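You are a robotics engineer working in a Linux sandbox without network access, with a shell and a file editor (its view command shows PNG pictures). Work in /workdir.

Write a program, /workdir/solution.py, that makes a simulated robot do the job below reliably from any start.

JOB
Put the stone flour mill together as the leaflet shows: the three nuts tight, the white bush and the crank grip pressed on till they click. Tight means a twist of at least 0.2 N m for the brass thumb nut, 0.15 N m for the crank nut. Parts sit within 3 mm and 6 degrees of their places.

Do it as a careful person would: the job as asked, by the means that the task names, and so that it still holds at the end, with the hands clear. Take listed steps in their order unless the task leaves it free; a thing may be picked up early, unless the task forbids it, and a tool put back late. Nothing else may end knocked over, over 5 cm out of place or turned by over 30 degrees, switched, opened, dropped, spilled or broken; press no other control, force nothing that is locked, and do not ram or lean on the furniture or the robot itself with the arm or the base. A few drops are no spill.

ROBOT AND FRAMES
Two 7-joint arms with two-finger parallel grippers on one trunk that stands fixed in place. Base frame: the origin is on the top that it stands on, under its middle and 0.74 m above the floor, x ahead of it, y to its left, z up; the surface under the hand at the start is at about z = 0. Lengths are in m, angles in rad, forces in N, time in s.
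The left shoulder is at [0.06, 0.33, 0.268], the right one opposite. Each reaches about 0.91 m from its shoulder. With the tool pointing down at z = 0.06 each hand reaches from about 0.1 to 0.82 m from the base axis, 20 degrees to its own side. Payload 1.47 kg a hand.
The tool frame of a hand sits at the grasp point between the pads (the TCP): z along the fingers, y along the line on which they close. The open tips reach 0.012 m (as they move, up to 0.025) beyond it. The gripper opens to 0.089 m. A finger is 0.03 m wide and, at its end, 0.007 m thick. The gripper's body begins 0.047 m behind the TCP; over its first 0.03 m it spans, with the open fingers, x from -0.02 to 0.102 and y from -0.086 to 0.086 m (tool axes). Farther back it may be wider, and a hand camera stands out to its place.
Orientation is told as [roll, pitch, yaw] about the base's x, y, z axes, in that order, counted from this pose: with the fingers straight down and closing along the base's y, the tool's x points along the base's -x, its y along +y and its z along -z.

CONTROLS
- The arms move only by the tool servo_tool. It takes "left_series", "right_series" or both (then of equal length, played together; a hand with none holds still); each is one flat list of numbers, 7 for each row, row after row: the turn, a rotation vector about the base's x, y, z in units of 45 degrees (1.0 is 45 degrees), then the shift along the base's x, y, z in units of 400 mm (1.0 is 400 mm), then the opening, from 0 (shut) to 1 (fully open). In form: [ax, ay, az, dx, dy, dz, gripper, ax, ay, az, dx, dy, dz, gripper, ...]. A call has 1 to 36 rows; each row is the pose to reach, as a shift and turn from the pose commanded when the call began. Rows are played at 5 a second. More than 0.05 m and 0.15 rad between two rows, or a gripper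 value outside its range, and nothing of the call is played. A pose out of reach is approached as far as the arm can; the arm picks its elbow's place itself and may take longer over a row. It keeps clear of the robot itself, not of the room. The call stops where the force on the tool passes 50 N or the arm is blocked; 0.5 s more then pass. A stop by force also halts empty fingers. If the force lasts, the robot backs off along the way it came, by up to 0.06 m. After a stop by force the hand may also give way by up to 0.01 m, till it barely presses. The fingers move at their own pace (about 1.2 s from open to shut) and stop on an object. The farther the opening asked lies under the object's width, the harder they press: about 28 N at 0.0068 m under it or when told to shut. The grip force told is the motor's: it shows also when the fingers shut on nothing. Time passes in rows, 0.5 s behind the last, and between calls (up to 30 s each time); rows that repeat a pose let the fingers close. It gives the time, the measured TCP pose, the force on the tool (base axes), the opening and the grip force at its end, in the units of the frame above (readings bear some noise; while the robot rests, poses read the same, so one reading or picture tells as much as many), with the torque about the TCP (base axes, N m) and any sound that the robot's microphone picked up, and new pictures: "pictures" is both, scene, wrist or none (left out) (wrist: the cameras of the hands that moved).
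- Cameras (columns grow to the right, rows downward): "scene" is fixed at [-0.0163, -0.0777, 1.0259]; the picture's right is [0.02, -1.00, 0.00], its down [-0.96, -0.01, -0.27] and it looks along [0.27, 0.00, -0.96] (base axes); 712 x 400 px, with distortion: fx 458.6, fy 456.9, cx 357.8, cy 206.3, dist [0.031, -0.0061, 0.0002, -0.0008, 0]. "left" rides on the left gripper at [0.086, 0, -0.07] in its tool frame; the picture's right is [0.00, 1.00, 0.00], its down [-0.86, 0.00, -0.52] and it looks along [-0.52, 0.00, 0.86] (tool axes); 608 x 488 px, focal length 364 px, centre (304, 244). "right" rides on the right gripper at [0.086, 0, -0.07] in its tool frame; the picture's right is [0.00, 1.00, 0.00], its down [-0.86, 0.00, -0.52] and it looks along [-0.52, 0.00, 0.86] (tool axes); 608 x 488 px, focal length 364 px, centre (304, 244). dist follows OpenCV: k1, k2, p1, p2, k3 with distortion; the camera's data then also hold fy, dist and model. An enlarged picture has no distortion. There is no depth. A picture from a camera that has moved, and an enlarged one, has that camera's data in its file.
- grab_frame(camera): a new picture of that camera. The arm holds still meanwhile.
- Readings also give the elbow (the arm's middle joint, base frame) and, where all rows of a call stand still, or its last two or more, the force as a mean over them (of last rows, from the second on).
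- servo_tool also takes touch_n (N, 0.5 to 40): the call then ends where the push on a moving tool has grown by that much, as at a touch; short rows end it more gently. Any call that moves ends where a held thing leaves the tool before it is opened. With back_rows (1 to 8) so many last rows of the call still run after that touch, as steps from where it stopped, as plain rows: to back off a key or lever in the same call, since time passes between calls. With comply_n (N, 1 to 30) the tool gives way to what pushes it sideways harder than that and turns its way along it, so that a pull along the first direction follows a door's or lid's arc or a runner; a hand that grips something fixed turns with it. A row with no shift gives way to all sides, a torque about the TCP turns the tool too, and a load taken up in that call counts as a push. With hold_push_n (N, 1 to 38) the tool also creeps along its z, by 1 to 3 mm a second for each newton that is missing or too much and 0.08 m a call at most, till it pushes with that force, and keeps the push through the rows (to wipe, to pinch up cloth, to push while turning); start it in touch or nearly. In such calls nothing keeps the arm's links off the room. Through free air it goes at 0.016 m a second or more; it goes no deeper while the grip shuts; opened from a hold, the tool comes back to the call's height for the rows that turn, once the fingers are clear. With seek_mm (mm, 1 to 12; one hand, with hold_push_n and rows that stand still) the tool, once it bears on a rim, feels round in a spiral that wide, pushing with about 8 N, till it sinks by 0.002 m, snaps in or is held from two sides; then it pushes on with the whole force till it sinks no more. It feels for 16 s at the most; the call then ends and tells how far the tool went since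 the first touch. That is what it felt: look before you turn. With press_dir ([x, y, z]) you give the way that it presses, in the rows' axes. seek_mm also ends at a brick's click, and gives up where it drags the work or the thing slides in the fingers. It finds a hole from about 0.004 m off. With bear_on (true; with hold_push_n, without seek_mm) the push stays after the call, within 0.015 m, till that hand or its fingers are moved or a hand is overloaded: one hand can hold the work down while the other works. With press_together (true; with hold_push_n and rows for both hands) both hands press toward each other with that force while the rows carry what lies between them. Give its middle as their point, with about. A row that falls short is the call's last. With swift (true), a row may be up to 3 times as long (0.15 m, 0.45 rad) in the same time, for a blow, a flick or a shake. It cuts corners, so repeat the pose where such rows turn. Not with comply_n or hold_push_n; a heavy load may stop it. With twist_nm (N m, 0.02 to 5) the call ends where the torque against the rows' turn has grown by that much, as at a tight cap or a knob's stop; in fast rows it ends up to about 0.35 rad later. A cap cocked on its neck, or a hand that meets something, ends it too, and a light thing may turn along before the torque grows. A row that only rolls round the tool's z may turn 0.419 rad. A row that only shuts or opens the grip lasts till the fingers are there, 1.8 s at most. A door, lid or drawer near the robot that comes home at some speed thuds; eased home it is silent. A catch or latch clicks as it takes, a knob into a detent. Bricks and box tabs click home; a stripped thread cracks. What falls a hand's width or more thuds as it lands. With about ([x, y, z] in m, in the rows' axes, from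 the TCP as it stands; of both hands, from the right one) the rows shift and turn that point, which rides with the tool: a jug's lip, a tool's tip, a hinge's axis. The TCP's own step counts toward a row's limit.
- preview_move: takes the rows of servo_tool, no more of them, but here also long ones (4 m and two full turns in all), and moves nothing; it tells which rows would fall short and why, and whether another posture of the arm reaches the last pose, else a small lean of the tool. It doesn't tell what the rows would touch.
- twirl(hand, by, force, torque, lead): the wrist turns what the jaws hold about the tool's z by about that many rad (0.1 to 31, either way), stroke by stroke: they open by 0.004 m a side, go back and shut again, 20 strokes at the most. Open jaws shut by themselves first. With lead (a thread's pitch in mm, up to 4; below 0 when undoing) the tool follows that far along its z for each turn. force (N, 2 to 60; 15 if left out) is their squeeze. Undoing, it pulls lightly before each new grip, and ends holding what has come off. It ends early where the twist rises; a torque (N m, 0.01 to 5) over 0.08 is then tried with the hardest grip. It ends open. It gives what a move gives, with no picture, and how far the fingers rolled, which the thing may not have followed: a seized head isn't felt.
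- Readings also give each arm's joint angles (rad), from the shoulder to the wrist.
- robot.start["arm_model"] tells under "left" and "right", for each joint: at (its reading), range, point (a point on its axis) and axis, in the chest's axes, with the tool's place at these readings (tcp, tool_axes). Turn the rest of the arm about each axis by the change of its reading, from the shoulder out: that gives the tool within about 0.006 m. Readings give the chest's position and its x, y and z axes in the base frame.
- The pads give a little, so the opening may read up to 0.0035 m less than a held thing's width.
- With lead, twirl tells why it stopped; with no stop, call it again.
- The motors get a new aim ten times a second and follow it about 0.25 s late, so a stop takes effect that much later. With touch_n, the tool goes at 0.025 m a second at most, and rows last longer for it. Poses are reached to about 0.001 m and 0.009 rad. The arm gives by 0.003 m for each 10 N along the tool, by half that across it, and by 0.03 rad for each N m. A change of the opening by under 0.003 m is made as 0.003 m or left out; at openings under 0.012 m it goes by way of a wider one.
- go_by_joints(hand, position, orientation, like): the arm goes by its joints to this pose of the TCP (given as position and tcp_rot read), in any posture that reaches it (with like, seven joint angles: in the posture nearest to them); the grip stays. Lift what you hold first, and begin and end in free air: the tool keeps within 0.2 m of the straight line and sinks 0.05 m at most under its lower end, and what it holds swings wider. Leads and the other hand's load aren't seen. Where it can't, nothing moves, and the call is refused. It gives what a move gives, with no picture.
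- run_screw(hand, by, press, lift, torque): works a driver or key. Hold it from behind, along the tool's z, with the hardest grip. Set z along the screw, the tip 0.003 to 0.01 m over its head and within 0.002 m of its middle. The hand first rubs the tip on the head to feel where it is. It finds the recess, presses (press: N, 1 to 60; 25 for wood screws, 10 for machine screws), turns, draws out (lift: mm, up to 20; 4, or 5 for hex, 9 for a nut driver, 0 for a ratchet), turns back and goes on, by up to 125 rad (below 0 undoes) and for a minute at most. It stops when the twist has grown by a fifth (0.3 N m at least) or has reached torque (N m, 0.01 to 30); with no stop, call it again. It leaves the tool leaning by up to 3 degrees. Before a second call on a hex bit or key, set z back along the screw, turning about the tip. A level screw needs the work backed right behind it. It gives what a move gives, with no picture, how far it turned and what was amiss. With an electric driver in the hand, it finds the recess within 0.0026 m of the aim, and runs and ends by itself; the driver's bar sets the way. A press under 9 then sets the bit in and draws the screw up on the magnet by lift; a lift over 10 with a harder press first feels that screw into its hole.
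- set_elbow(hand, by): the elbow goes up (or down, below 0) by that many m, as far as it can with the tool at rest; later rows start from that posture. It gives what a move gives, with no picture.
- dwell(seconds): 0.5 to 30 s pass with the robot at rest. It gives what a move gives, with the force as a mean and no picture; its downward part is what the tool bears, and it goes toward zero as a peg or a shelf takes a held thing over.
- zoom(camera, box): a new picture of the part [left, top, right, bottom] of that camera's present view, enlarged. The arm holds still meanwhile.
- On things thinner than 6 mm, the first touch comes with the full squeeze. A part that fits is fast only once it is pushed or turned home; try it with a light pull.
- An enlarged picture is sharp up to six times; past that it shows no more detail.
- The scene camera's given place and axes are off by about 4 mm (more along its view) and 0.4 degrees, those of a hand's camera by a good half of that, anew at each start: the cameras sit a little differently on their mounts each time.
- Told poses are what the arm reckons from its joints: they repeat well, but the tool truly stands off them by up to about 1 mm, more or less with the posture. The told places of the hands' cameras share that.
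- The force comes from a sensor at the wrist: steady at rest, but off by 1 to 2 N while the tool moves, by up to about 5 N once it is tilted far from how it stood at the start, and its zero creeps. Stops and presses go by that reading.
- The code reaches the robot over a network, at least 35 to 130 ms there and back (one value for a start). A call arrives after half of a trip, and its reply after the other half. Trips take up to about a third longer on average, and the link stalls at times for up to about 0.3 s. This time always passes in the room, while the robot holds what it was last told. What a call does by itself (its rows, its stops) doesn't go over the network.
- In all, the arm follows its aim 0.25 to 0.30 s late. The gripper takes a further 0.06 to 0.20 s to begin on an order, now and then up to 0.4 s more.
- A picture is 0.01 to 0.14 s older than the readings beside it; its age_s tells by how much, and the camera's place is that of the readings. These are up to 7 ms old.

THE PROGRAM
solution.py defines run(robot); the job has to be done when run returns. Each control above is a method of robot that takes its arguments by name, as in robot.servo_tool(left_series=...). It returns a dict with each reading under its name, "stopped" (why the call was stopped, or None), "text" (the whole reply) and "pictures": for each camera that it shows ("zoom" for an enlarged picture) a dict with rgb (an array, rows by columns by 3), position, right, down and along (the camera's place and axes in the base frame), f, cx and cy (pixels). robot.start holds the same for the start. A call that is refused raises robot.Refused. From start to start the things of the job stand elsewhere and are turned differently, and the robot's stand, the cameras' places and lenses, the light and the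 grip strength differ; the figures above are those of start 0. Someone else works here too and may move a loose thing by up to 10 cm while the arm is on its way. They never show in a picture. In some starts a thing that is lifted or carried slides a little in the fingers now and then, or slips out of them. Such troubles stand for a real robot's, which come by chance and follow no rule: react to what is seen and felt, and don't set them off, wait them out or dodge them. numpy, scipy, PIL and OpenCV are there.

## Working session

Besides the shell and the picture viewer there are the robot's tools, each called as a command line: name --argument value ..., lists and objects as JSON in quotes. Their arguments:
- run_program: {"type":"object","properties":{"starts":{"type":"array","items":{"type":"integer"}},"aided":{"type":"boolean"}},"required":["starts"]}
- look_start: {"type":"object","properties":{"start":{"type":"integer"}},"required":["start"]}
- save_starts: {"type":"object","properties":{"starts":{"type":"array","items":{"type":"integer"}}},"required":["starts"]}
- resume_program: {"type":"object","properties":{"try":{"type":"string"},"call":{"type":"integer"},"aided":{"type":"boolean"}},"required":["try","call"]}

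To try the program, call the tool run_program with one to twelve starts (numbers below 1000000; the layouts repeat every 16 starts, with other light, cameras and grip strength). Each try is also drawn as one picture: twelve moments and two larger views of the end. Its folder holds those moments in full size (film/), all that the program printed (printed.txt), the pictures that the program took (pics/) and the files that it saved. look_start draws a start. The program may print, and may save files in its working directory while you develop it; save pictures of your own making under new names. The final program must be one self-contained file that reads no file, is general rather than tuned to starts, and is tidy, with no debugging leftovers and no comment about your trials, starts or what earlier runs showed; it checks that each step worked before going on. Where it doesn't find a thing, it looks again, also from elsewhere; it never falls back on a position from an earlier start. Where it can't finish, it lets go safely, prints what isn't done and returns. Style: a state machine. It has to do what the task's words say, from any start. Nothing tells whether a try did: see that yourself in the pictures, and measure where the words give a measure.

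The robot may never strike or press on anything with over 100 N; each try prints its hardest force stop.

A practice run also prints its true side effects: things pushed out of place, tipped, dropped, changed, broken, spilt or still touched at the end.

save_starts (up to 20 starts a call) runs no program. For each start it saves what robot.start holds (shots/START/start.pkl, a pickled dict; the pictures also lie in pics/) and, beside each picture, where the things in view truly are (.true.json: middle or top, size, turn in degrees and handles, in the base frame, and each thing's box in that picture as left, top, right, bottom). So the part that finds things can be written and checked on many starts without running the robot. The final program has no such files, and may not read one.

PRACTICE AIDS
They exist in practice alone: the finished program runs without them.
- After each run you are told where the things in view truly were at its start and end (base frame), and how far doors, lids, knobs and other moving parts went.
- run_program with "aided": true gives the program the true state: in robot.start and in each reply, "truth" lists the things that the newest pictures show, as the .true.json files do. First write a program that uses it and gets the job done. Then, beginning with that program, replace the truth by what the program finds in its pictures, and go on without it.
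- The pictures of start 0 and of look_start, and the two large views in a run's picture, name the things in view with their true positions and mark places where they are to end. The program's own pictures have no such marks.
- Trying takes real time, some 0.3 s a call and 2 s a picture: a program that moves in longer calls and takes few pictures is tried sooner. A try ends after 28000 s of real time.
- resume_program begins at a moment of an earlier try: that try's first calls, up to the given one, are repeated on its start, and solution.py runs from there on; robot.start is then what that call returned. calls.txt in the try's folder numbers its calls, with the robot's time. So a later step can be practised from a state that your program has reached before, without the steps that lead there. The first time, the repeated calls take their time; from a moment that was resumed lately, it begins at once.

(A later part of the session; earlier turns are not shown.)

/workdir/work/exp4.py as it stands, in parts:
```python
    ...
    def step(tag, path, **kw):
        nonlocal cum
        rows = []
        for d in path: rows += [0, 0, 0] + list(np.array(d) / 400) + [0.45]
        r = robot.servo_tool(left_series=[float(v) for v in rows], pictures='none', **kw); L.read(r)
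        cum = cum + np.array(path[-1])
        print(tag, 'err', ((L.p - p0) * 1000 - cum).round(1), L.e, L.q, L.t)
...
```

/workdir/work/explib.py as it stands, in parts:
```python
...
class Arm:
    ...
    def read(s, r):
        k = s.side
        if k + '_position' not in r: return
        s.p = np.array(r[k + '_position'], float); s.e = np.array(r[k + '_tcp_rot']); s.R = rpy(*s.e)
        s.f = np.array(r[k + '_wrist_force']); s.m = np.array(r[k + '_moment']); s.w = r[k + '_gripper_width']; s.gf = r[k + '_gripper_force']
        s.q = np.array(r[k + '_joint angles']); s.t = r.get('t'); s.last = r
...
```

View /workdir/work/m.png

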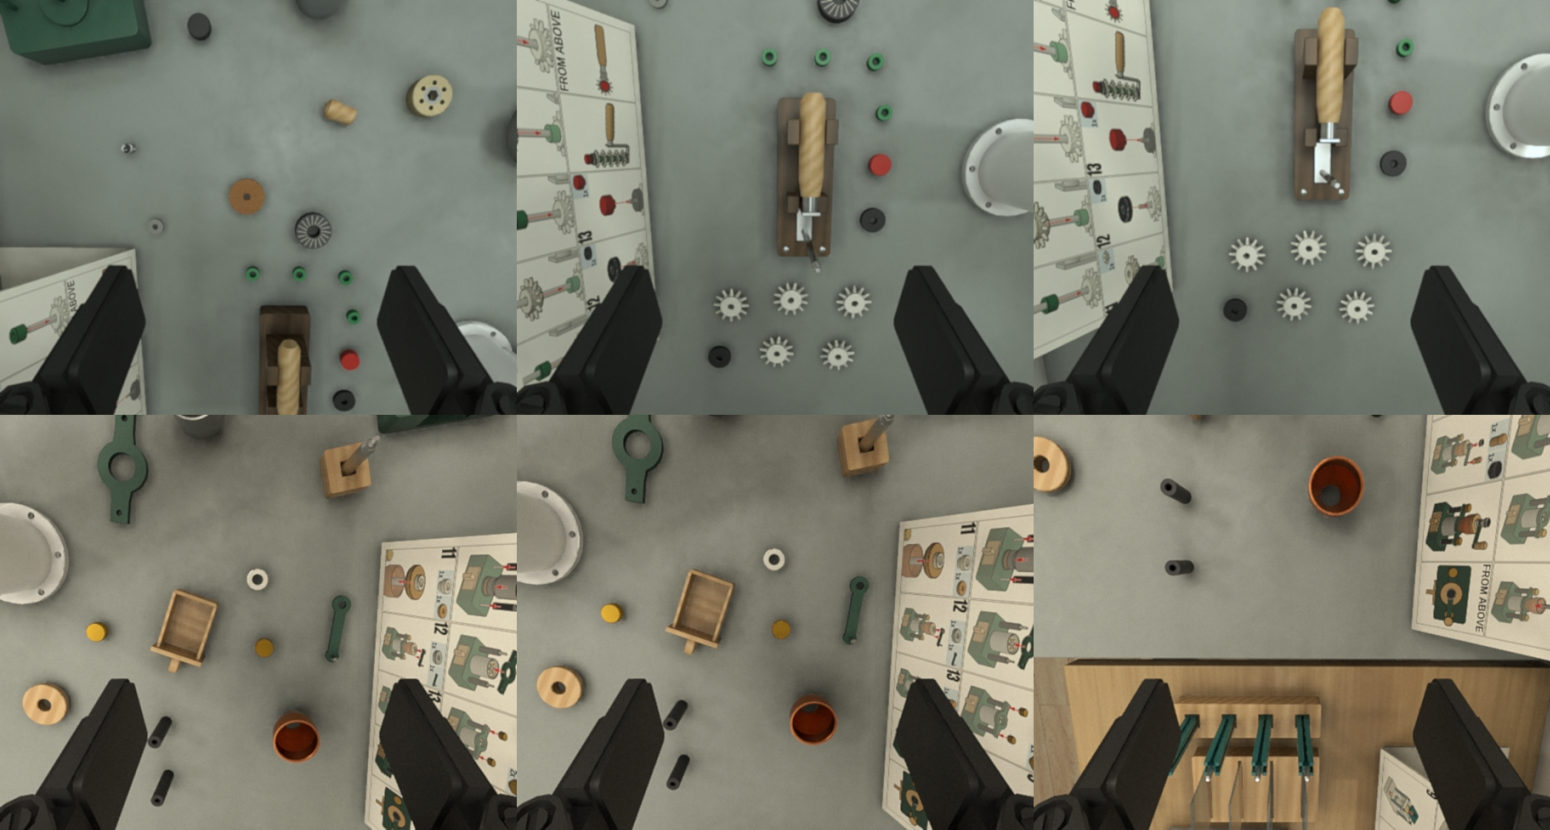

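```bash
cd /workdir/work; cat ../runs/009_start6/calls.txt; python3 -c "
import pickle,glob,cv2,numpy as np
for s in (0,3,6,11):
    d=pickle.load(open(f'../runs/009_start{s}/survey.pkl','rb'))[3:]
    print(s,[p['position'].round(2).tolist() for p in d[0::2]]);print('  ',[p['position'].round(2).tolist() for p in d[1::2]])
"
```

```text
1 1.2 s servo_tool
2 5.2 s servo_tool
3 6.6 s servo_tool
4 8.8 s servo_tool
5 9.7 s servo_tool
6 11.3 s servo_tool
0 [[0.37, 0.03, 0.42], [0.37, 0.16, 0.41], [0.37, 0.31, 0.41], [0.37, 0.44, 0.41], [0.37, 0.58, 0.42]]
   [[0.37, -0.64, 0.41], [0.37, -0.5, 0.41], [0.37, -0.36, 0.41], [0.37, -0.22, 0.41], [0.37, -0.08, 0.41]]
3 [[0.37, 0.03, 0.42], [0.37, 0.16, 0.41], [0.37, 0.3, 0.41], [0.37, 0.44, 0.42], [0.37, 0.59, 0.41]]
   [[0.37, -0.64, 0.41], [0.37, -0.5, 0.41], [0.37, -0.36, 0.42], [0.37, -0.22, 0.42], [0.37, -0.08, 0.41]]
6 [[0.37, 0.02, 0.41], [0.37, 0.16, 0.42], [0.37, 0.3, 0.41], [0.37, 0.34, 0.41], [0.37, 0.38, 0.41]]
   [[0.37, -0.64, 0.41], [0.37, -0.5, 0.41], [0.37, -0.36, 0.42], [0.37, -0.34, 0.42], [0.37, -0.34, 0.42]]
11 [[0.37, 0.02, 0.41], [0.37, 0.16, 0.42], [0.37, 0.3, 0.42], [0.37, 0.44, 0.41], [0.37, 0.58, 0.41]]
   [[0.37, -0.64, 0.42], [0.37, -0.5, 0.41], [0.37, -0.36, 0.41], [0.37, -0.22, 0.42], [0.37, -0.08, 0.41]]
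```

View /workdir/runs/009_start6/film.png

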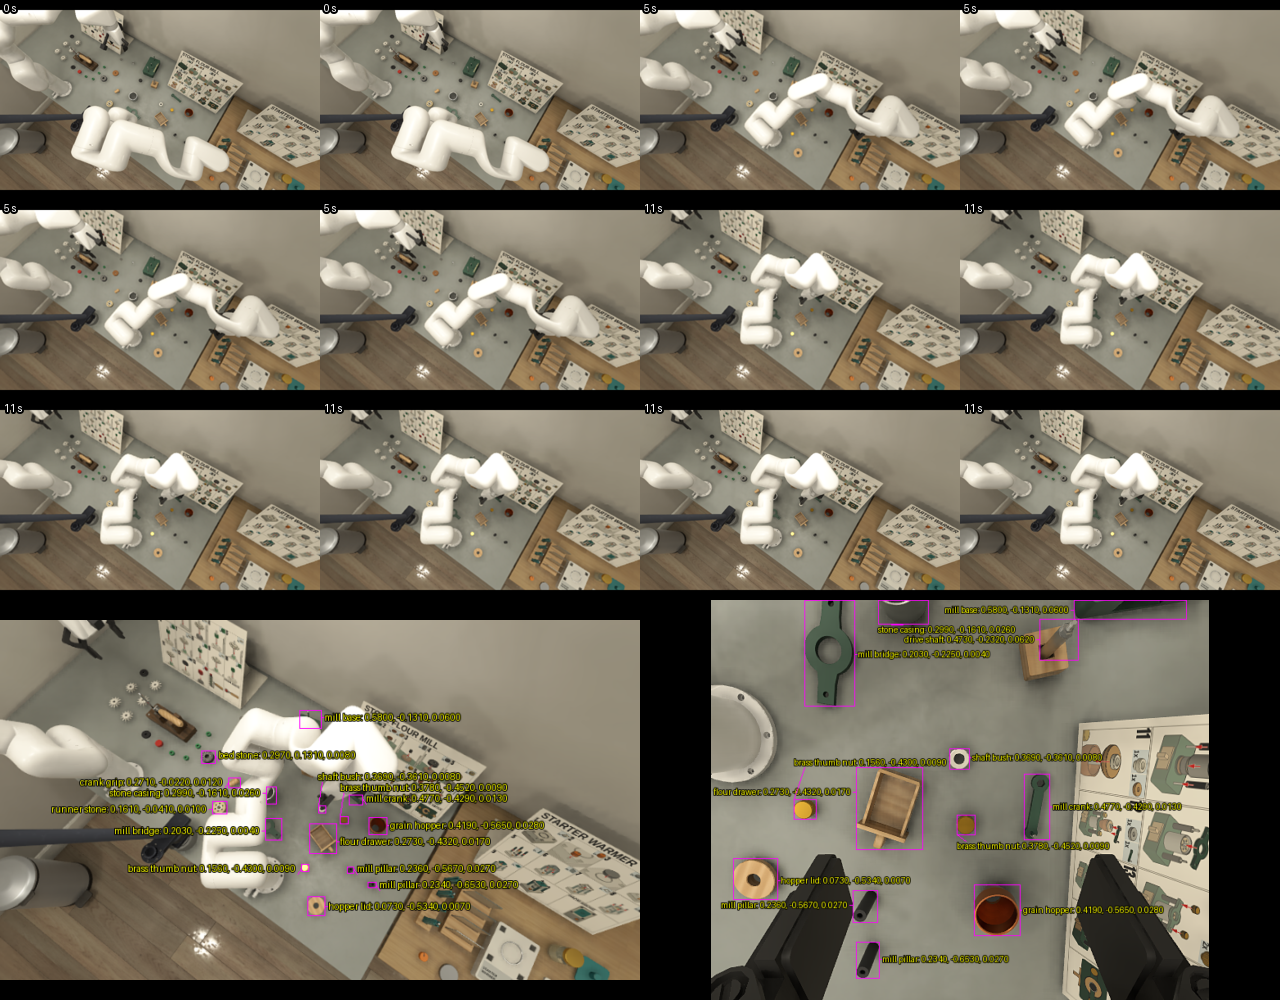

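```bash
mkdir -p /workdir/work/src; cd /workdir/work/src; cat > a_geometry.py <<'EOF'
"""Assembles the stone flour mill as its leaflet shows.

The hand cameras survey the table, a wire model of each part is fitted to close
pictures before it is picked and again before it is fitted, and every fit is felt
and looked at before the state machine goes on to the leaflet's next step.
"""
import math
from dataclasses import dataclass, field

import cv2
import numpy as np
from scipy.spatial.transform import Rotation

cv2.setNumThreads(1)
MM = 0.001
TURN = 2 * math.pi
UP = np.array([0.0, 0.0, 1.0])


# ---------------------------------------------------------------- geometry

def wrap(angle, period=TURN):
    """The angle brought into one period around zero."""
    return (angle + period / 2) % period - period / 2


def turned(vector):
    return Rotation.from_rotvec(vector).as_matrix()


def turn_of(matrix):
    return Rotation.from_matrix(matrix).as_rotvec()


def about_z(angle):
    c, s = math.cos(angle), math.sin(angle)
    return np.array([[c, -s, 0.0], [s, c, 0.0], [0.0, 0.0, 1.0]])


def unit(vectors):
    return vectors / np.maximum(np.linalg.norm(vectors, axis=-1, keepdims=True), 1e-12)


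def apart(a, b):
    """The distance between two points as seen from above."""
    return math.hypot(a[0] - b[0], a[1] - b[1])


class Pose:
    """A rigid placement; `a @ b` chains two, and calling one maps points."""

    def __init__(self, p=(0.0, 0.0, 0.0), R=None):
        self.p = np.array(p, float)
        self.R = np.eye(3) if R is None else np.array(R, float)

    def __matmul__(self, other):
        return Pose(self(other.p), self.R @ other.R)

    def __call__(self, points):
        return np.asarray(points) @ self.R.T + self.p

    @property
    def inverse(self):
        return Pose(-self.R.T @ self.p, self.R.T)

    @property
    def yaw(self):
        """The heading, taken from the y axis."""
        return math.atan2(-self.R[0, 1], self.R[1, 1])

    @property
    def lean(self):
        """The angle between the z axis and straight up."""
        return math.acos(np.clip(self.R[2, 2], -1, 1))

    def shifted(self, by):
        return Pose(self.p + by, self.R)

    def raised(self, by):
        return Pose(self.p + by * UP, self.R)

    def spun(self, angle, around=None):
        """Turned about the vertical through a point (its own origin if none is given)."""
        around = self.p if around is None else around
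        return Pose(around + about_z(angle) @ (self.p - around), about_z(angle) @ self.R)


def flat(x, y, z=0.0, yaw=0.0):
    return Pose((x, y, z), about_z(yaw))


# ---------------------------------------------------------------- solids (sizes in mm)

def arc(radius, start=0.0, end=360.0, at=(0.0, 0.0), count=None):
    count = count or max(3, round(abs(end - start) / 7.5) + 1)
    angles = np.radians(np.linspace(start, end, count))
    return np.column_stack([at[0] + radius * np.cos(angles), at[1] + radius * np.sin(angles)])


def hexagon(across_flats):
    return arc(across_flats / math.sqrt(3), 30, 390, count=7)


def rectangle(x0, x1, y0, y1, corner=0.0):
    if not corner:
        return np.array([(x1, y1), (x0, y1), (x0, y0), (x1, y0)], float)
    centres = [(x1 - corner, y1 - corner), (x0 + corner, y1 - corner),
               (x0 + corner, y0 + corner), (x1 - corner, y0 + corner)]
    return np.vstack([arc(corner, 90 * i, 90 * i + 90, c, 5) for i, c in enumerate(centres)])


def along(points, step, closed=True):
    """Evenly spaced points and directions on a polyline."""
    points = np.vstack([points, points[:1]]) if closed else np.asarray(points)
    legs = np.diff(points, axis=0)
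    ends = np.concatenate([[0.0], np.cumsum(np.linalg.norm(legs, axis=1))])
    count = max(1, round(ends[-1] / step))
    marks = (np.arange(count) + 0.5) * ends[-1] / count
    leg = np.clip(np.searchsorted(ends, marks) - 1, 0, len(legs) - 1)
    ways = unit(legs[leg])
    return points[leg] + ways * (marks - ends[leg])[:, None], ways


def level(loop, z):
    return np.column_stack([loop, np.full(len(loop), z)])


class Stencil:
    """Tells which points of a plane lie well within an outline that may have holes."""
    CELL = 0.15 * MM

    def __init__(self, loops):
        self.low = loops[0].min(0) - 3 * self.CELL
        size = np.ceil((loops[0].max(0) - self.low) / self.CELL).astype(int) + 4
        image = np.zeros(size[::-1], np.uint8)
        for i, loop in enumerate(loops):
            corners = np.round(((loop - self.low) / self.CELL - 0.5) * 16).astype(np.int32)
            cv2.fillPoly(image, [corners], int(i == 0), shift=4)
        self.image = cv2.erode(image, np.ones((3, 3), np.uint8)).astype(bool)

    def holds(self, a, b):
        rows, columns = self.image.shape
        i = np.clip((b - self.low[1]) / self.CELL, 0, rows - 1).astype(np.int32)
        j = np.clip((a - self.low[0]) / self.CELL, 0, columns - 1).astype(np.int32)
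        return self.image[i, j]


class Lathe:
    """A solid of revolution: a closed profile of (radius, height), anticlockwise."""

    def __init__(self, profile, at=(0.0, 0.0)):
        self.profile = np.array(profile, float) * MM
        self.at = np.array([at[0], at[1], 0.0]) * MM
        section = self.profile.copy()
        section[section[:, 0] == 0, 0] = -MM
        self.stencil = Stencil([section])
        radius = self.profile[:, 0].max()
        self.low = self.at + (-radius, -radius, self.profile[:, 1].min())
        self.high = self.at + (radius, radius, self.profile[:, 1].max())

    def holds(self, points):
        q = points - self.at
        return self.stencil.holds(np.hypot(q[..., 0], q[..., 1]), q[..., 2])

    def edges(self, eye, step):
        eye = eye - self.at
        bearing, distance = math.atan2(eye[1], eye[0]), math.hypot(eye[0], eye[1])
        for (r0, z0), (r1, z1) in zip(self.profile, np.roll(self.profile, -1, axis=0)):
            if r0 > 0:
                angles = np.linspace(0, TURN, max(12, round(TURN * r0 / step)), endpoint=False)
                c, s = np.cos(angles), np.sin(angles)
                yield self.at + level(np.column_stack([c, s]) * r0, z0), level(np.column_stack([-s, c]), 0.0)
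            if r0 > 0 and z1 - z0 > 2 * MM:
                grazing = (r0 + (r1 - r0) / (z1 - z0) * (eye[2] - z0)) / max(distance, 1e-9)
                for side in (-1, 1) if abs(grazing) < 1 else ():
                    angle = bearing + side * math.acos(grazing)
                    c, s = math.cos(angle), math.sin(angle)
                    yield along(self.at + [(r0 * c, r0 * s, z0), (r1 * c, r1 * s, z1)], step, False)


class Prism:
    """An outline with holes, drawn out between two heights."""

    def __init__(self, loops, z0, z1):
        self.loops = [np.array(loop, float) * MM for loop in loops]
        self.stencil = Stencil(self.loops)
        self.low = np.append(self.loops[0].min(0), z0 * MM)
        self.high = np.append(self.loops[0].max(0), z1 * MM)

    def holds(self, points):
        between = (points[..., 2] > self.low[2] + 0.1 * MM) & (points[..., 2] < self.high[2] - 0.1 * MM)
        return between & self.stencil.holds(points[..., 0], points[..., 1])

    def edges(self, eye, step):
        for loop in self.loops:
            yield along(level(loop, self.low[2]), step)
            yield along(level(loop, self.high[2]), step)
            if len(loop) <= 7:
                for x, y in loop[:6]:
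                    yield along(np.array([(x, y, self.low[2]), (x, y, self.high[2])]), step, False)


class Wire:
    """A closed line on a surface, with no body of its own."""

    def __init__(self, points):
        self.points = np.array(points, float) * MM
        self.low, self.high = self.points.min(0), self.points.max(0)

    def holds(self, points):
        return np.zeros(points.shape[:-1], bool)

    def edges(self, eye, step):
        yield along(self.points, step)


def block(x0, x1, y0, y1, z0, z1):
    return Prism([rectangle(x0, x1, y0, y1)], z0, z1)


def tube(inner, outer, z0, z1, bevel=0.0, at=(0.0, 0.0)):
    """A tube or rod whose top is bevelled on the outside."""
    top = [(outer, z1 - bevel), (outer - bevel, z1)] if bevel else [(outer, z1)]
    return Lathe([(inner, z0), (outer, z0), *top, (inner, z1)], at)


def hidden(points, eye, bodies):
    """Which points are out of an eye's sight behind bodies, each a (solids, pose) pair."""
    out = np.zeros(len(points), bool)
    for solids, pose in bodies:
        local = pose.inverse(points)
        ways = unit(pose.inverse(eye) - local)
        slope = 1 / np.where(np.abs(ways) < 1e-9, 1e-9, ways)
        for solid in solids:
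            a, b = (solid.low - local) * slope, (solid.high - local) * slope
            enter, leave = np.maximum(np.minimum(a, b).max(1), 0.3 * MM), np.maximum(a, b).min(1)
            i = np.flatnonzero((leave > enter) & ~out)
            if len(i):
                share = np.linspace(0, 1, 40) ** 1.4
                depth = enter[i, None] + (leave - enter)[i, None] * share
                out[i] = solid.holds(local[i, None] + depth[..., None] * ways[i, None]).any(1)
    return out
EOF
cd ..; python3 - <<'EOF'
import pickle,cv2,numpy as np
d=pickle.load(open('../shots/3/start.pkl','rb'))['pictures']['left']['rgb'][:,:,::-1]
h=pickle.load(open('../runs/007_start11/hand.pkl','rb'))
g=lambda im:(255*(im/255.)**0.55).astype(np.uint8)
a=cv2.resize(g(d[290:488,0:200]),None,fx=3,fy=3,interpolation=cv2.INTER_CUBIC)
b=np.vstack([g(h['half'][4]['rgb'][191:,:,::-1]),g(h['shut'][4]['rgb'][191:,:,::-1])])
cv2.imwrite('m.png',np.hstack([a,b]))
EOF
```

```text
(no output)
```

View /workdir/work/m.png

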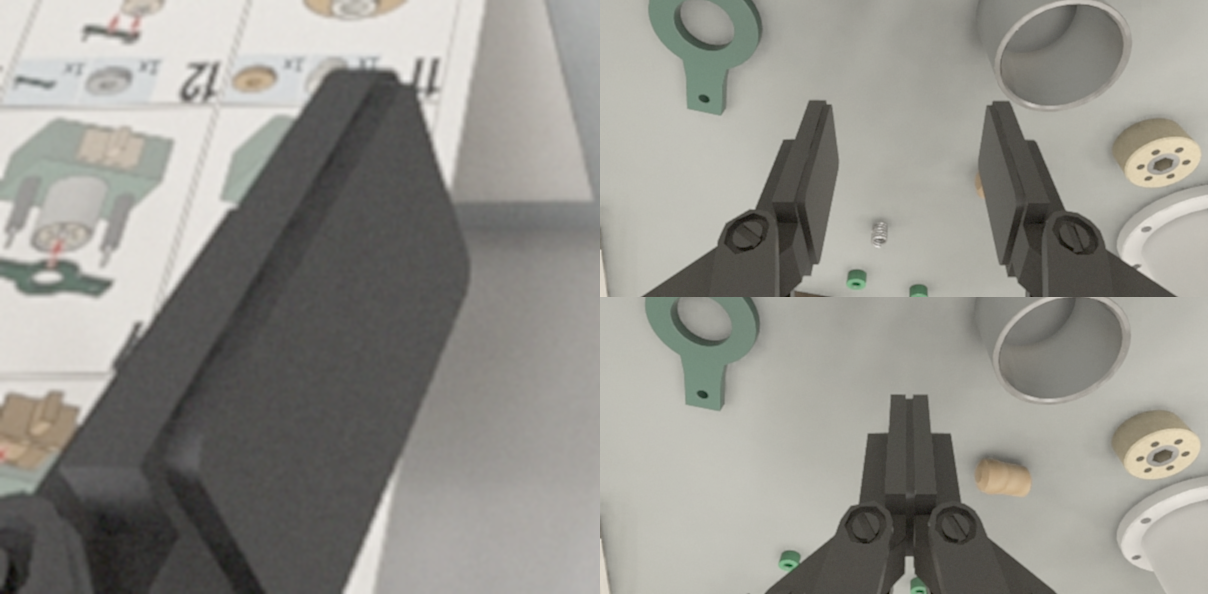

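```bash
cd /workdir/work/src; cat > c_vision.py <<'EOF'


# ---------------------------------------------------------------- fitting models to pictures

class View:
    """A picture with its camera, and the bodies that ride in front of that camera."""

    def __init__(self, picture, correction=Pose(), bodies=()):
        axes = np.column_stack([picture["right"], picture["down"], picture["along"]])
        self.pose = Pose(picture["position"], Rotation.from_matrix(axes).as_matrix()) @ correction
        self.rgb = np.ascontiguousarray(picture["rgb"], np.uint8)
        self.f = float(picture["f"])
        self.centre = np.array([picture["cx"], picture["cy"]], float) - 0.5
        self.size = np.array(self.rgb.shape[1::-1])
        self.bodies = list(bodies)

    def project(self, points):
        q = (np.asarray(points) - self.pose.p) @ self.pose.R
        return q[..., :2] * (self.f / np.maximum(q[..., 2:], 1e-3)) + self.centre

    def rays(self, pixels):
        q = (np.asarray(pixels, float) - self.centre) / self.f
        return np.concatenate([q, np.ones_like(q[..., :1])], -1) @ self.pose.R.T

    def on_level(self, pixels, z):
        rays = self.rays(pixels)
        return self.pose.p + rays * ((z - self.pose.p[2]) / np.minimum(rays[..., 2:], -1e-6))

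    def shows(self, pixels, margin=3):
        return np.all((pixels >= margin) & (pixels < self.size - 1 - margin), axis=-1)

    def grain(self, point):
        """The width of a pixel at a point."""
        return float((point - self.pose.p) @ self.pose.R[:, 2]) / self.f


def sampled(image, pixels):
    grid = np.asarray(pixels, np.float32)
    values = cv2.remap(image, grid.reshape(len(grid), -1, 2), None, cv2.INTER_LINEAR,
                       borderMode=cv2.BORDER_REPLICATE)
    return values.reshape(grid.shape[:-1] + image.shape[2:])


class Edges:
    """How sharply a picture changes across any line, with soft shading taken out."""

    def __init__(self, rgb, blur):
        tone = np.log(rgb.astype(np.float32) + 40)
        band = cv2.GaussianBlur(tone, (0, 0), blur) - cv2.GaussianBlur(tone, (0, 0), 3 * blur)
        self.gx, self.gy = (cv2.Sobel(band, -1, *d, scale=blur / 8) for d in ((1, 0), (0, 1)))
        noise = float(np.median(np.linalg.norm(self.gx[::4, ::4], axis=-1)))
        self.faint = max(3.5 * noise, 0.008)

    def across(self, pixels, normals):
        change = sampled(self.gx, pixels) * normals[..., :1] + sampled(self.gy, pixels) * normals[..., 1:]
        return np.linalg.norm(change, axis=-1) / self.faint

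    def fan(self, count):
        """The clearness (0 to 1) of edges at every pixel, for so many directions of the normal."""
        xx, yy, xy = (np.einsum("ijk,ijk->ij", a, b) / self.faint ** 2
                      for a, b in ((self.gx, self.gx), (self.gy, self.gy), (self.gx, self.gy)))
        layers = []
        for angle in np.arange(count) * math.pi / count:
            c, s = math.cos(angle), math.sin(angle)
            across = c * c * xx + s * s * yy + 2 * c * s * xy
            strength = np.sqrt(np.maximum(2 * across - xx - yy, 0))
            layers.append(strength / (strength + 2.0))
        return np.array(layers, np.float32)


@dataclass
class Freedom:
    """How far a pose may be off: shifts and turns along three axes, to search and to trust."""
    search: tuple
    spread: tuple
    turns: tuple = ((0.0, 0.0, 0.0),)
    axes: np.ndarray = field(default_factory=lambda: np.eye(3))


@dataclass
class Fit:
    pose: Pose
    share: float
    count: int


def contour(solids, pose, view, step, bodies=()):
    """The model's edge points in sight: their places, pixels and normals in the picture."""
    pieces = [piece for solid in solids for piece in solid.edges(pose.inverse(view.pose.p), step)]
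    points = pose(np.vstack([piece[0] for piece in pieces]))
    ways = np.vstack([piece[1] for piece in pieces]) @ pose.R.T
    pixels = view.project(points)
    runs = view.project(points + 0.1 * MM * ways) - pixels
    keep = view.shows(pixels) & (np.linalg.norm(runs, axis=1) > 0.02 * MM / view.grain(pose.p))
    keep[keep] = ~hidden(points[keep], view.pose.p, [(solids, pose), *bodies, *view.bodies])
    return points[keep], pixels[keep], unit(runs[keep])[:, ::-1] * (1, -1)


def flow(view, points, directions):
    """How the pixels of points move per metre along directions."""
    still = view.project(points)
    return np.stack([(view.project(points + 1e-5 * d) - still) / 1e-5 for d in directions], axis=-1)


def extent(solids):
    low, high = np.min([s.low for s in solids], 0), np.max([s.high for s in solids], 0)
    return (low + high) / 2, float(np.linalg.norm(high - low)) / 2


def search_pose(solids, pose, view, freedom, bodies, cell):
    """The pose, out of a grid of shifts and the given turns, that the picture's edges bear out best."""
    middle, radius = extent(solids)
    shrink = min(1.0, view.grain(pose(middle)) / (0.7 * cell))
    size = np.maximum(np.round(view.size * shrink).astype(int), 8)
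    fan = Edges(cv2.resize(view.rgb, tuple(size), interpolation=cv2.INTER_AREA), 1.0).fan(8)
    ranges = [np.arange(-round(r / cell), round(r / cell) + 1) * cell for r in freedom.search]
    shifts = np.stack(np.meshgrid(*ranges), -1).reshape(-1, 3)
    best = (-1.0, pose)
    for turn in freedom.turns:
        R = turned(freedom.axes @ turn) @ pose.R
        trial = Pose(pose(middle) - R @ middle, R)
        points, pixels, normals = contour(solids, trial, view, max(radius / 14, MM), bodies)
        if len(points) < 12:
            continue
        layer = np.round(np.arctan2(normals[:, 1], normals[:, 0]) * 8 / math.pi).astype(int) % 8
        moves = flow(view, points, freedom.axes.T)
        for chunk in np.array_split(shifts, len(shifts) // 800 + 1):
            at = ((pixels[..., None] + moves @ chunk.T + 0.5) * (size / view.size)[:, None]).astype(np.int32)
            rows, columns = np.clip(at[:, 1], 0, size[1] - 1), np.clip(at[:, 0], 0, size[0] - 1)
            scores = fan[layer[:, None], rows, columns].mean(0)
            if scores.max() > best[0]:
                best = (scores.max(), trial.shifted(freedom.axes @ chunk[scores.argmax()]))
    return best[1]


def nearest_edges(edges, pixels, normals, reach):
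    """For each point, the offset (pixels) to the likeliest edge across it, and that edge's clearness."""
    offsets = np.arange(-math.ceil(reach) - 1, math.ceil(reach) + 1.1, 0.5)
    strength = edges.across(pixels[:, None] + offsets[:, None] * normals[:, None], normals[:, None])
    before, here, after = strength[:, :-2], strength[:, 1:-1], strength[:, 2:]
    peaks = (here >= before) & (here > after)
    worth = peaks * here / (here + 2.0) * np.exp(-(offsets[1:-1] / reach) ** 2)
    i, j = np.arange(len(pixels)), worth.argmax(1)
    bend = np.minimum(before[i, j] - 2 * here[i, j] + after[i, j], -1e-6)
    fine = np.clip(0.5 * (before[i, j] - after[i, j]) / bend, -0.5, 0.5)
    return offsets[j + 1] + 0.5 * fine, peaks[i, j] * here[i, j] ** 2 / (here[i, j] ** 2 + 1)


def fit_model(solids, pose, views, freedom, bodies=(), pivot=None):
    """Fits a model's edges to pictures, from a guess that may be off by the given freedom."""
    middle, radius = extent(solids)
    pivot = middle if pivot is None else pivot
    guess = pose
    if any(freedom.search) or len(freedom.turns) > 1:
        cell = max(0.5 * MM, view_grain(views, pose))
        pose = search_pose(solids, pose, views[0], freedom, bodies, cell)
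    spread = np.maximum(np.array(freedom.spread, float), 1e-7)
    maps = [Edges(view.rgb, float(np.clip(0.1 * MM / view.grain(pose(middle)), 0.8, 1.4))) for view in views]
    share, count = 0.0, 0
    for reach in (0.8 * MM, 0.6 * MM, 0.4 * MM, 0.3 * MM, 0.25 * MM, 0.25 * MM):
        rows, misses, weights, hits = [], [], [], []
        for view, edges in zip(views, maps):
            points, pixels, normals = contour(solids, pose, view, max(radius / 35, 0.4 * MM), bodies)
            if len(points) < 12:
                continue
            grain = view.grain(pose(middle))
            span = max(reach / grain, 1.5)
            offsets, clearness = nearest_edges(edges, pixels, normals, span)
            levers = points - pose(pivot)
            motions = [*freedom.axes.T, *(np.cross(axis, levers) for axis in freedom.axes.T)]
            rows.append(np.einsum("nk,nkj->nj", normals, flow(view, points, motions)))
            misses.append(offsets)
            scatter = max(0.5, 0.04 * MM / grain) * math.sqrt(max(len(points) / 40, 1))
            weights.append(clearness / (1 + (2.5 * offsets / span) ** 2) / scatter ** 2)
            hits.append((clearness > 0.5) & (np.abs(offsets) < 0.7 * span))
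        if not rows:
            return Fit(guess, 0.0, 0)
        J, miss, weight, hit = map(np.concatenate, (rows, misses, weights, hits))
        off = np.concatenate([pose(pivot) - guess(pivot), turn_of(pose.R @ guess.R.T)])
        off = (off.reshape(2, 3) @ freedom.axes).ravel()
        step = np.linalg.solve(J.T @ (J * weight[:, None]) + np.diag(spread ** -2),
                               J.T @ (weight * miss) - off / spread ** 2)
        R = turned(freedom.axes @ step[3:]) @ pose.R
        pose = Pose(pose(pivot) + freedom.axes @ step[:3] - R @ pivot, R)
        share, count = float(hit.mean()), len(hit)
    return Fit(pose, share, count)


def view_grain(views, pose):
    return views[0].grain(pose.p)
EOF
cd ..; cat > dev.py <<'EOF'
import glob, pickle, json, os, time
_src = os.path.join(os.path.dirname(os.path.abspath(__file__)), 'src')
for _f in sorted(glob.glob(_src + '/*.py')):
    exec(compile(open(_f).read(), _f, 'exec'))
np.set_printoptions(precision=3, suppress=True, linewidth=170)
def load(f): return pickle.load(open(f, 'rb'))
def start(s): return load(f'/workdir/shots/{s}/start.pkl')
def tool_of(r, side): return Pose(r[side + '_position'], Rotation.from_euler('xyz', r[side + '_tcp_rot']).as_matrix() @ np.diag([-1., 1, -1]))
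def draw(view, solids, pose, bodies=(), im=None, colour=(0, 0, 255), step=0.7e-3, up=1, gamma=1.0):
    if im is None:
        im = view.rgb[:, :, ::-1].copy()
        if gamma != 1: im = (255 * (im / 255.) ** gamma).astype(np.uint8)
        im = cv2.resize(im, None, fx=up, fy=up, interpolation=cv2.INTER_CUBIC)
    for u, v in (contour(solids, pose, view, step, bodies)[1] + 0.5) * up - 0.5:
        im[int(round(v)), int(round(u))] = colour
        if up > 1: im[int(round(v)), int(round(u)) - 1] = colour
    return im
def sheet(ims, cols, fn='/workdir/work/m.png', size=None):
    size = size or ims[0].shape[1::-1]
    ims = [cv2.resize(i, size, interpolation=cv2.INTER_AREA) for i in ims]
    ims += [np.zeros_like(ims[0])] * (-len(ims) % cols)
    cv2.imwrite(fn, np.vstack([np.hstack(ims[i:i + cols]) for i in range(0, len(ims), cols)]))
EOF
cat > fing.py <<'EOF'
from dev import *
from scipy.optimize import least_squares
class Line(Wire):
    def edges(self, eye, step): yield along(self.points, step, False)
def lines(q, w):
    hp, zp, hf, t, zc = q; h = w * 500; out = []
    for s in (-1, 1):
        out += [Line([(-11, s*h, zp), (11, s*h, zp)]), Line([(-hp, s*h, zp-5), (-hp, s*h, zp-32)]),
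                Line([(15, s*(h+2), zc), (15, s*(h+5.5), zc)]), Line([(hf, s*(h+t), zp-5), (hf, s*(h+t), zp-16)])]
    return out
pics = []
for s in range(16):
    d = start(s)
    for k in ('left', 'right'):
        v = View(d['pictures'][k]); tool = tool_of(d, k)
        pics.append((v, tool, d[k + '_gripper_width']))
M = np.array([np.r_[(t.inverse @ v.pose).p * 1000, turn_of((t.inverse @ v.pose).R)] for v, t, w in pics])
print('told mount', M.mean(0), M.std(0))
q = np.array([15, 11.5, 16, 6, 11.3])
for it in range(5):
    F = []; res = [[] for _ in range(4)]
    for v, tool, w in pics:
        L = lines(q, w)
        f = fit_model(L, tool, [v], Freedom((.004, .004, .004), (.003,) * 3 + (.003,) * 3, axes=tool.R), pivot=np.array([0.086, 0, -0.07]))
        e = (f.pose.inverse @ v.pose); F.append(np.r_[e.p * 1000, turn_of(tool.R.T @ f.pose.R) * 1000, f.share])
        E = Edges(v.rgb, 0.8)
        for i, l in enumerate(L):
            P, uv, n = contour([l], f.pose, v, 0.0005)
            off, c = nearest_edges(E, uv, n, 3)
            k = [1, 0, 4, 3][i % 4]; q2 = q.copy(); q2[k] += 0.1
            uv2 = contour([lines(q2, w)[i]], f.pose, v, 0.0005)[1]
            if len(uv2) == len(uv): res[i % 4].append(np.median(off / (((uv2 - uv) * n).sum(1) / 0.1)))
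    F = np.array(F); r = np.array([np.median(x) for x in res])
    print(q, 'mean', F.mean(0), 'std', F.std(0), 'res', r, [round(float(np.std(x)), 2) for x in res])
    q[[4, 3]] += r[2:]
v, tool, w = pics[6]
f = fit_model(L, tool, [v], Freedom((.004, .004, .004), (.003,) * 3 + (.003,) * 3, axes=tool.R), pivot=np.array([0.086, 0, -0.07]))
im = draw(v, L, f.pose, up=3, gamma=0.6)
cv2.imwrite('m.png', np.hstack([im[870:, 150:600], im[870:, -600:-150]]))
EOF
time python3 fing.py
```

```text
told mount [ 85.769   0.067 -69.636  -0.426  -0.426   1.528] [0.676 0.556 0.198 0.001 0.001 0.001]
[15.  11.5 16.   6.  11.3] mean [ 84.58   -0.095 -68.317  -0.031   0.509   0.122   0.945] std [1.917 1.623 2.348 2.243 1.02  1.609 0.063] res [0.006 0.11  0.082 0.146] [0.05, 0.18, 0.43, 0.22]
[15.    11.5   16.     6.146 11.382] mean [ 84.656  -0.091 -68.284   0.266   0.609  -0.131   0.946] std [1.963 1.593 2.338 2.15  0.798 1.491 0.049] res [-0.006  0.105  0.161  0.104] [0.04, 0.13, 0.47, 0.16]
[15.    11.5   16.     6.251 11.543] mean [ 84.65   -0.11  -68.242  -0.107   0.296   0.04    0.973] std [2.01  1.559 2.394 2.204 0.813 1.467 0.041] res [-0.019  0.074  0.236  0.033] [0.04, 0.11, 0.33, 0.14]
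[15.    11.5   16.     6.284 11.779] mean [ 84.75   -0.088 -68.286  -0.338   0.206   0.31    0.972] std [2.01  1.602 2.378 2.319 0.73  1.732 0.044] res [-0.019  0.054  0.128  0.034] [0.04, 0.11, 0.22, 0.14]
[15.    11.5   16.     6.318 11.907] mean [ 84.762  -0.118 -68.231  -0.302   0.139   0.268   0.966] std [2.002 1.57  2.395 2.733 0.662 2.042 0.056] res [-0.007  0.046  0.025  0.024] [0.05, 0.09, 0.22, 0.14]
real	0m7.550s
user	0m6.927s
sys	0m0.522s
```

View /workdir/work/m.png

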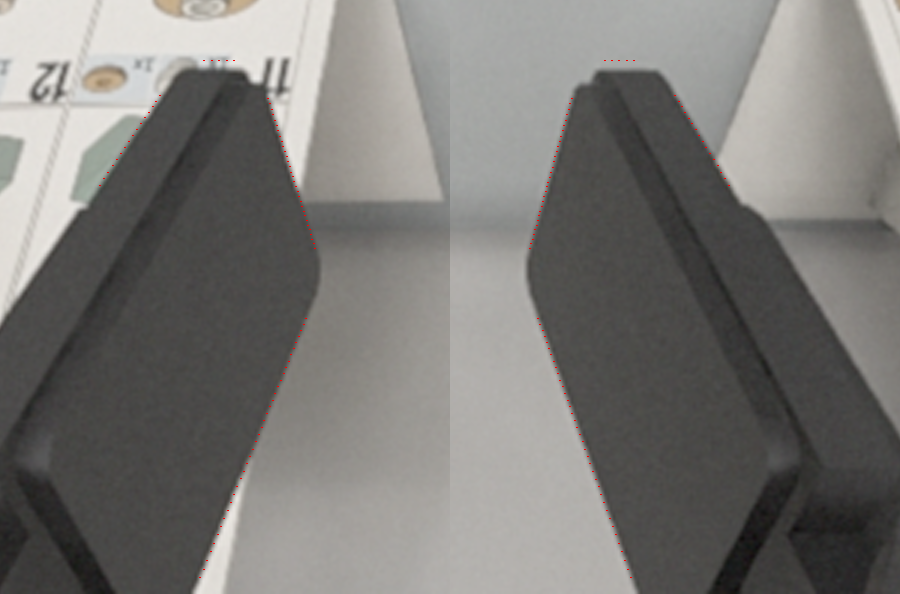

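```bash
cd /workdir/work; sed -i 's/^q = np.array.*/q = np.array([14, 10.5, 15, 6.3, 9.4])/; s/(15, s\*(h+2), zc), (15, s\*(h+5.5), zc)/(14, s*(h+2), zc), (14, s*(h+5.5), zc)/; s/Line(\[(-11, s\*h, zp), (11, s\*h, zp)\])/Line([(-10, s*h, zp), (10, s*h, zp)])/; s/range(5):/range(7):/' fing.py; python3 fing.py | tail -3
cat > dims.py <<'EOF'
from dev import *
from scipy.optimize import least_squares
class Line(Wire):
    def edges(self, eye, step): yield along(self.points, step, False)
FQ = [14, 10.5, 15, 6.3, 9.4]
def lines(q, w):
    hp, zp, hf, t, zc = q; h = w * 500; out = []
    for s in (-1, 1):
        out += [Line([(-10, s*h, zp), (10, s*h, zp)]), Line([(-hp, s*h, zp-5), (-hp, s*h, zp-32)]),
                Line([(14, s*(h+2), zc), (14, s*(h+5.5), zc)]), Line([(hf, s*(h+t), zp-5), (hf, s*(h+t), zp-16)])]
    return out
def correction(d, k, q=FQ):
    v = View(d['pictures'][k]); tool = tool_of(d, k)
    f = fit_model(lines(q, 0.0888), tool, [v], Freedom((.006,) * 3, (.003,) * 3 + (.003,) * 3, axes=tool.R), pivot=np.array([0.086, 0, -0.07]))
    return v.pose.inverse @ tool @ f.pose.inverse @ v.pose
def refine(make, q0, pose, views, free_z=0.0003, prior=1.0, yaw=False, its=5, reach=(1.0, .7, .5, .35, .3)):
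    q = np.array(q0, float)
    E = [Edges(v.rgb, 1.2) for v in views]
    for it in range(its):
        S = make(*q); rows = []; miss = []; W = []
        for v, e in zip(views, E):
            P, uv, n = contour(S, pose, v, 0.0004); g = v.grain(pose.p)
            off, c = nearest_edges(e, uv, n, reach[it] * MM / g)
            cols = [np.einsum('nk,nk->n', n, flow(v, P, [d])[..., 0]) * MM for d in (np.array([1., 0, 0]), np.array([0., 1, 0]), UP, np.cross(UP, P - pose.p) * 20)]
            from scipy.spatial import cKDTree
            def dense(S):
                pcs = [p for s in S for p in s.edges(pose.inverse(v.pose.p), 0.0001)]
                return pose(np.vstack([p[0] for p in pcs]))
            for k in range(len(q)):
                q2 = q.copy(); q2[k] += 0.1
                D = dense(make(*q2)); j = cKDTree(D).query(P)[1]
                cols.append(np.einsum('nk,nk->n', n, v.project(D[j]) - uv) / 0.1)
            rows.append(np.column_stack(cols) * g / MM); miss.append(off * g / MM); W.append(c / (1 + (2.5 * off * g / MM / reach[it]) ** 2))
        J, m, w = map(np.concatenate, (rows, miss, W)); w = w / 0.3 ** 2
        lam = np.r_[0.01, 0.01, (MM / free_z) ** 2, 0.01 if yaw else 1e6, np.ones(len(q)) / prior ** 2]
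        st = np.linalg.solve(J.T @ (J * w[:, None]) + np.diag(lam), J.T @ (w * m) - lam * np.r_[0, 0, pose.p[2] / MM, 0, q - q0])
        pose = Pose(pose.p + st[:3] * MM, about_z(st[3] * 0.02) @ pose.R); q = q + st[4:]
    return q, pose, float(np.sqrt((w * m * m).sum() / w.sum()))
EOF
cat > dims1.py <<'EOF'
from dims import *
d0 = start(0); C = {k: correction(d0, k) for k in ('left', 'right')}
for k in C: print(k, C[k].p * 1000, turn_of(C[k].R) * 1000)
cl = load('/workdir/runs/005_start0/closeups.pkl')
def ring(R, H, c, r, ci): return [Lathe([(r, 0), (R, 0), (R, H - c), (R - c, H), (r + ci, H), (r, H - ci)])]
M = {
 'bed': ('left', (0.173, 0.271, 0), ring, [23.6, 16, 0.8, 7.9, 0.9]),
 'cork': ('left', (0.133, 0.039, 0), ring, [23.6, 8, 0.4, 4.2, 1.0]),
 'washer': ('left', (0.453, 0.235, 0), ring, [10.6, 5, 0.4, 3.4, 0.7]),
 'casing': ('left', (0.588, 0.067, 0), ring, [29.6, 53, 0.4, 26.6, 0.8]),
 'pillar': ('right', (0.32, -0.136, 0), ring, [8.7, 53, 0.4, 3.4, 0.9]),
 'runner': ('left', (0.103, 0.164, -118), lambda R, H, c, ri, af, rd, d, hz: [Lathe([(ri, 0), (R, 0), (R, H - c), (R - c, H), (ri, H)]), Wire(level(hexagon(af), H)), *[Wire(level(arc(d, at=at), H)) for at in arc(rd, 0, 300, count=6)]], [23.6, 20, 1, 10.5, 12.3, 14.4, 2.9, 10]),
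 'bush': ('right', (0.3956, -0.0909, 0), lambda R, H, c, r, zf: [Lathe([(r, 0), (9, 0), (9, zf), (R, zf), (R, H - c), (R - c, H), (r, H)])], [13.1, 16, 1, 7.2, 8]),
 'lid': ('right', (0.319, -0.222, 0), lambda R, H, c, r, ci, zf: [Lathe([(r, 0), (26, 0), (26, zf), (R, zf), (R, H - c), (R - c, H), (r + ci, H), (r, H - ci)])], [29.6, 14, 1, 9.4, 1, 5]),
 'hopper': ('right', (0.375, -0.322, 0), lambda R, H, rt, ri, zb, r: [Lathe([(r, 0), (15.5, 0), (15.5, 5), (18, 5), (R, zb), (R, H), (rt, H), (ri, H - 1), (ri, zb), (r, 5)])], [29.6, 56, 27.6, 26.6, 36, 12.5]),
 'nut': ('right', (0.2072, -0.1832, 0), lambda R, H, c, zf: [Lathe([(0, 0), (7, 0), (7, zf), (R, zf), (R, H - c), (R - c, H), (0, H)])], [12.3, 17, 1, 5]),
 'cnut': ('left', (0.6658, 0.046, 0), lambda R, H, c, zf: [Lathe([(0, 0), (7, 0), (7, zf), (R, zf), (R, H - c), (R - c, H), (0, H)])], [13.3, 17, 1, 5]),
 'spring': ('left', (0.182, 0.167, 0), lambda R, H, r: [Lathe([(r, 1), (R, 1), (R, H), (r, H)])], [6.6, 15.5, 4.9]),
}
ims = []
for n, (k, (x, y, yaw), make, q0) in M.items():
    vs = [View(cl[n, p], C[k]) for p in (0.0, 0.543)]
    f = fit_model(make(*q0), flat(x, y, 0, math.radians(yaw)), vs, Freedom((.012, .012, 0), (.005, .005, 0, 0, 0, .05 if n == 'runner' else 0)))
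    q, pose, rms = refine(make, q0, f.pose, vs, yaw=n == 'runner', free_z=1e-5)
    print(n, q.round(2), 'pose', ((pose.p - (x, y, 0)) * 1000).round(2), 'rms', round(rms, 3))
    ims.append(draw(vs[0], make(*q), pose, gamma=0.7)[:, 60:548])
sheet(ims, 4, size=(390, 390))
EOF
time python3 dims1.py
```

```text
[14.    10.5   15.     6.902 10.607] mean [ 85.187  -0.101 -69.238   0.261   0.135  -0.179   0.93 ] std [2.125 1.597 2.283 2.514 0.909 1.95  0.092] res [-0.012  0.029  0.088  0.046] [0.04, 0.29, 0.31, 0.18]
[14.    10.5   15.     6.947 10.695] mean [ 85.319  -0.086 -69.33    0.488   0.045  -0.459   0.94 ] std [2.166 1.594 2.25  2.45  0.941 1.958 0.084] res [-0.011  0.027  0.056  0.005] [0.04, 0.19, 0.27, 0.18]
[14.    10.5   15.     6.952 10.75 ] mean [ 85.298  -0.098 -69.33    0.623  -0.003  -0.51    0.94 ] std [2.162 1.613 2.248 2.359 0.941 2.007 0.082] res [-0.006  0.011  0.024  0.001] [0.04, 0.19, 0.27, 0.18]
left [ 0.38  -0.533 -0.033] [-0.813  0.073 -0.988]
right [-0.577  0.415 -0.8  ] [-0.809  0.051 -0.315]
bed [24.   15.21  0.94  7.96  1.01] pose [ 0.25 -0.06  0.  ] rms 0.061
cork [23.96  7.72  0.51  4.26  0.99] pose [-0.29 -0.36 -0.  ] rms 0.083
washer [10.63  4.28  0.    3.66  0.39] pose [ 0.34 -0.45 -0.  ] rms 0.06
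casing [29.84 52.25  0.25 26.79  0.84] pose [ 0.05 -0.07  0.  ] rms 0.132
pillar [ 8.92 52.51  0.53  3.54  0.65] pose [ 0.21 -0.44  0.  ] rms 0.118
runner [24.01 19.49  1.03 10.57 12.37 14.52  2.9  10.  ] pose [-0.07 -0.52  0.  ] rms 0.056
bush [13.42 15.39  0.94  7.34  7.13] pose [-1.94 -0.38  0.  ] rms 0.104
lid [29.75 13.64  0.8   9.41  1.04  5.4 ] pose [-0.62  0.04 -0.  ] rms 0.102
hopper [29.69 55.97 27.66 26.64 35.92 12.55] pose [-0.76 -0.05 -0.  ] rms 0.147
nut [12.44 16.43  0.91  4.99] pose [-1.89  1.99 -0.  ] rms 0.118
cnut [13.33 17.17  0.89  5.  ] pose [-4.14  2.92  0.  ] rms 0.105
spring [ 6.39 15.25  4.95] pose [-1.73  0.33 -0.  ] rms 0.112
real	0m3.710s
user	0m3.638s
sys	0m0.243s
```

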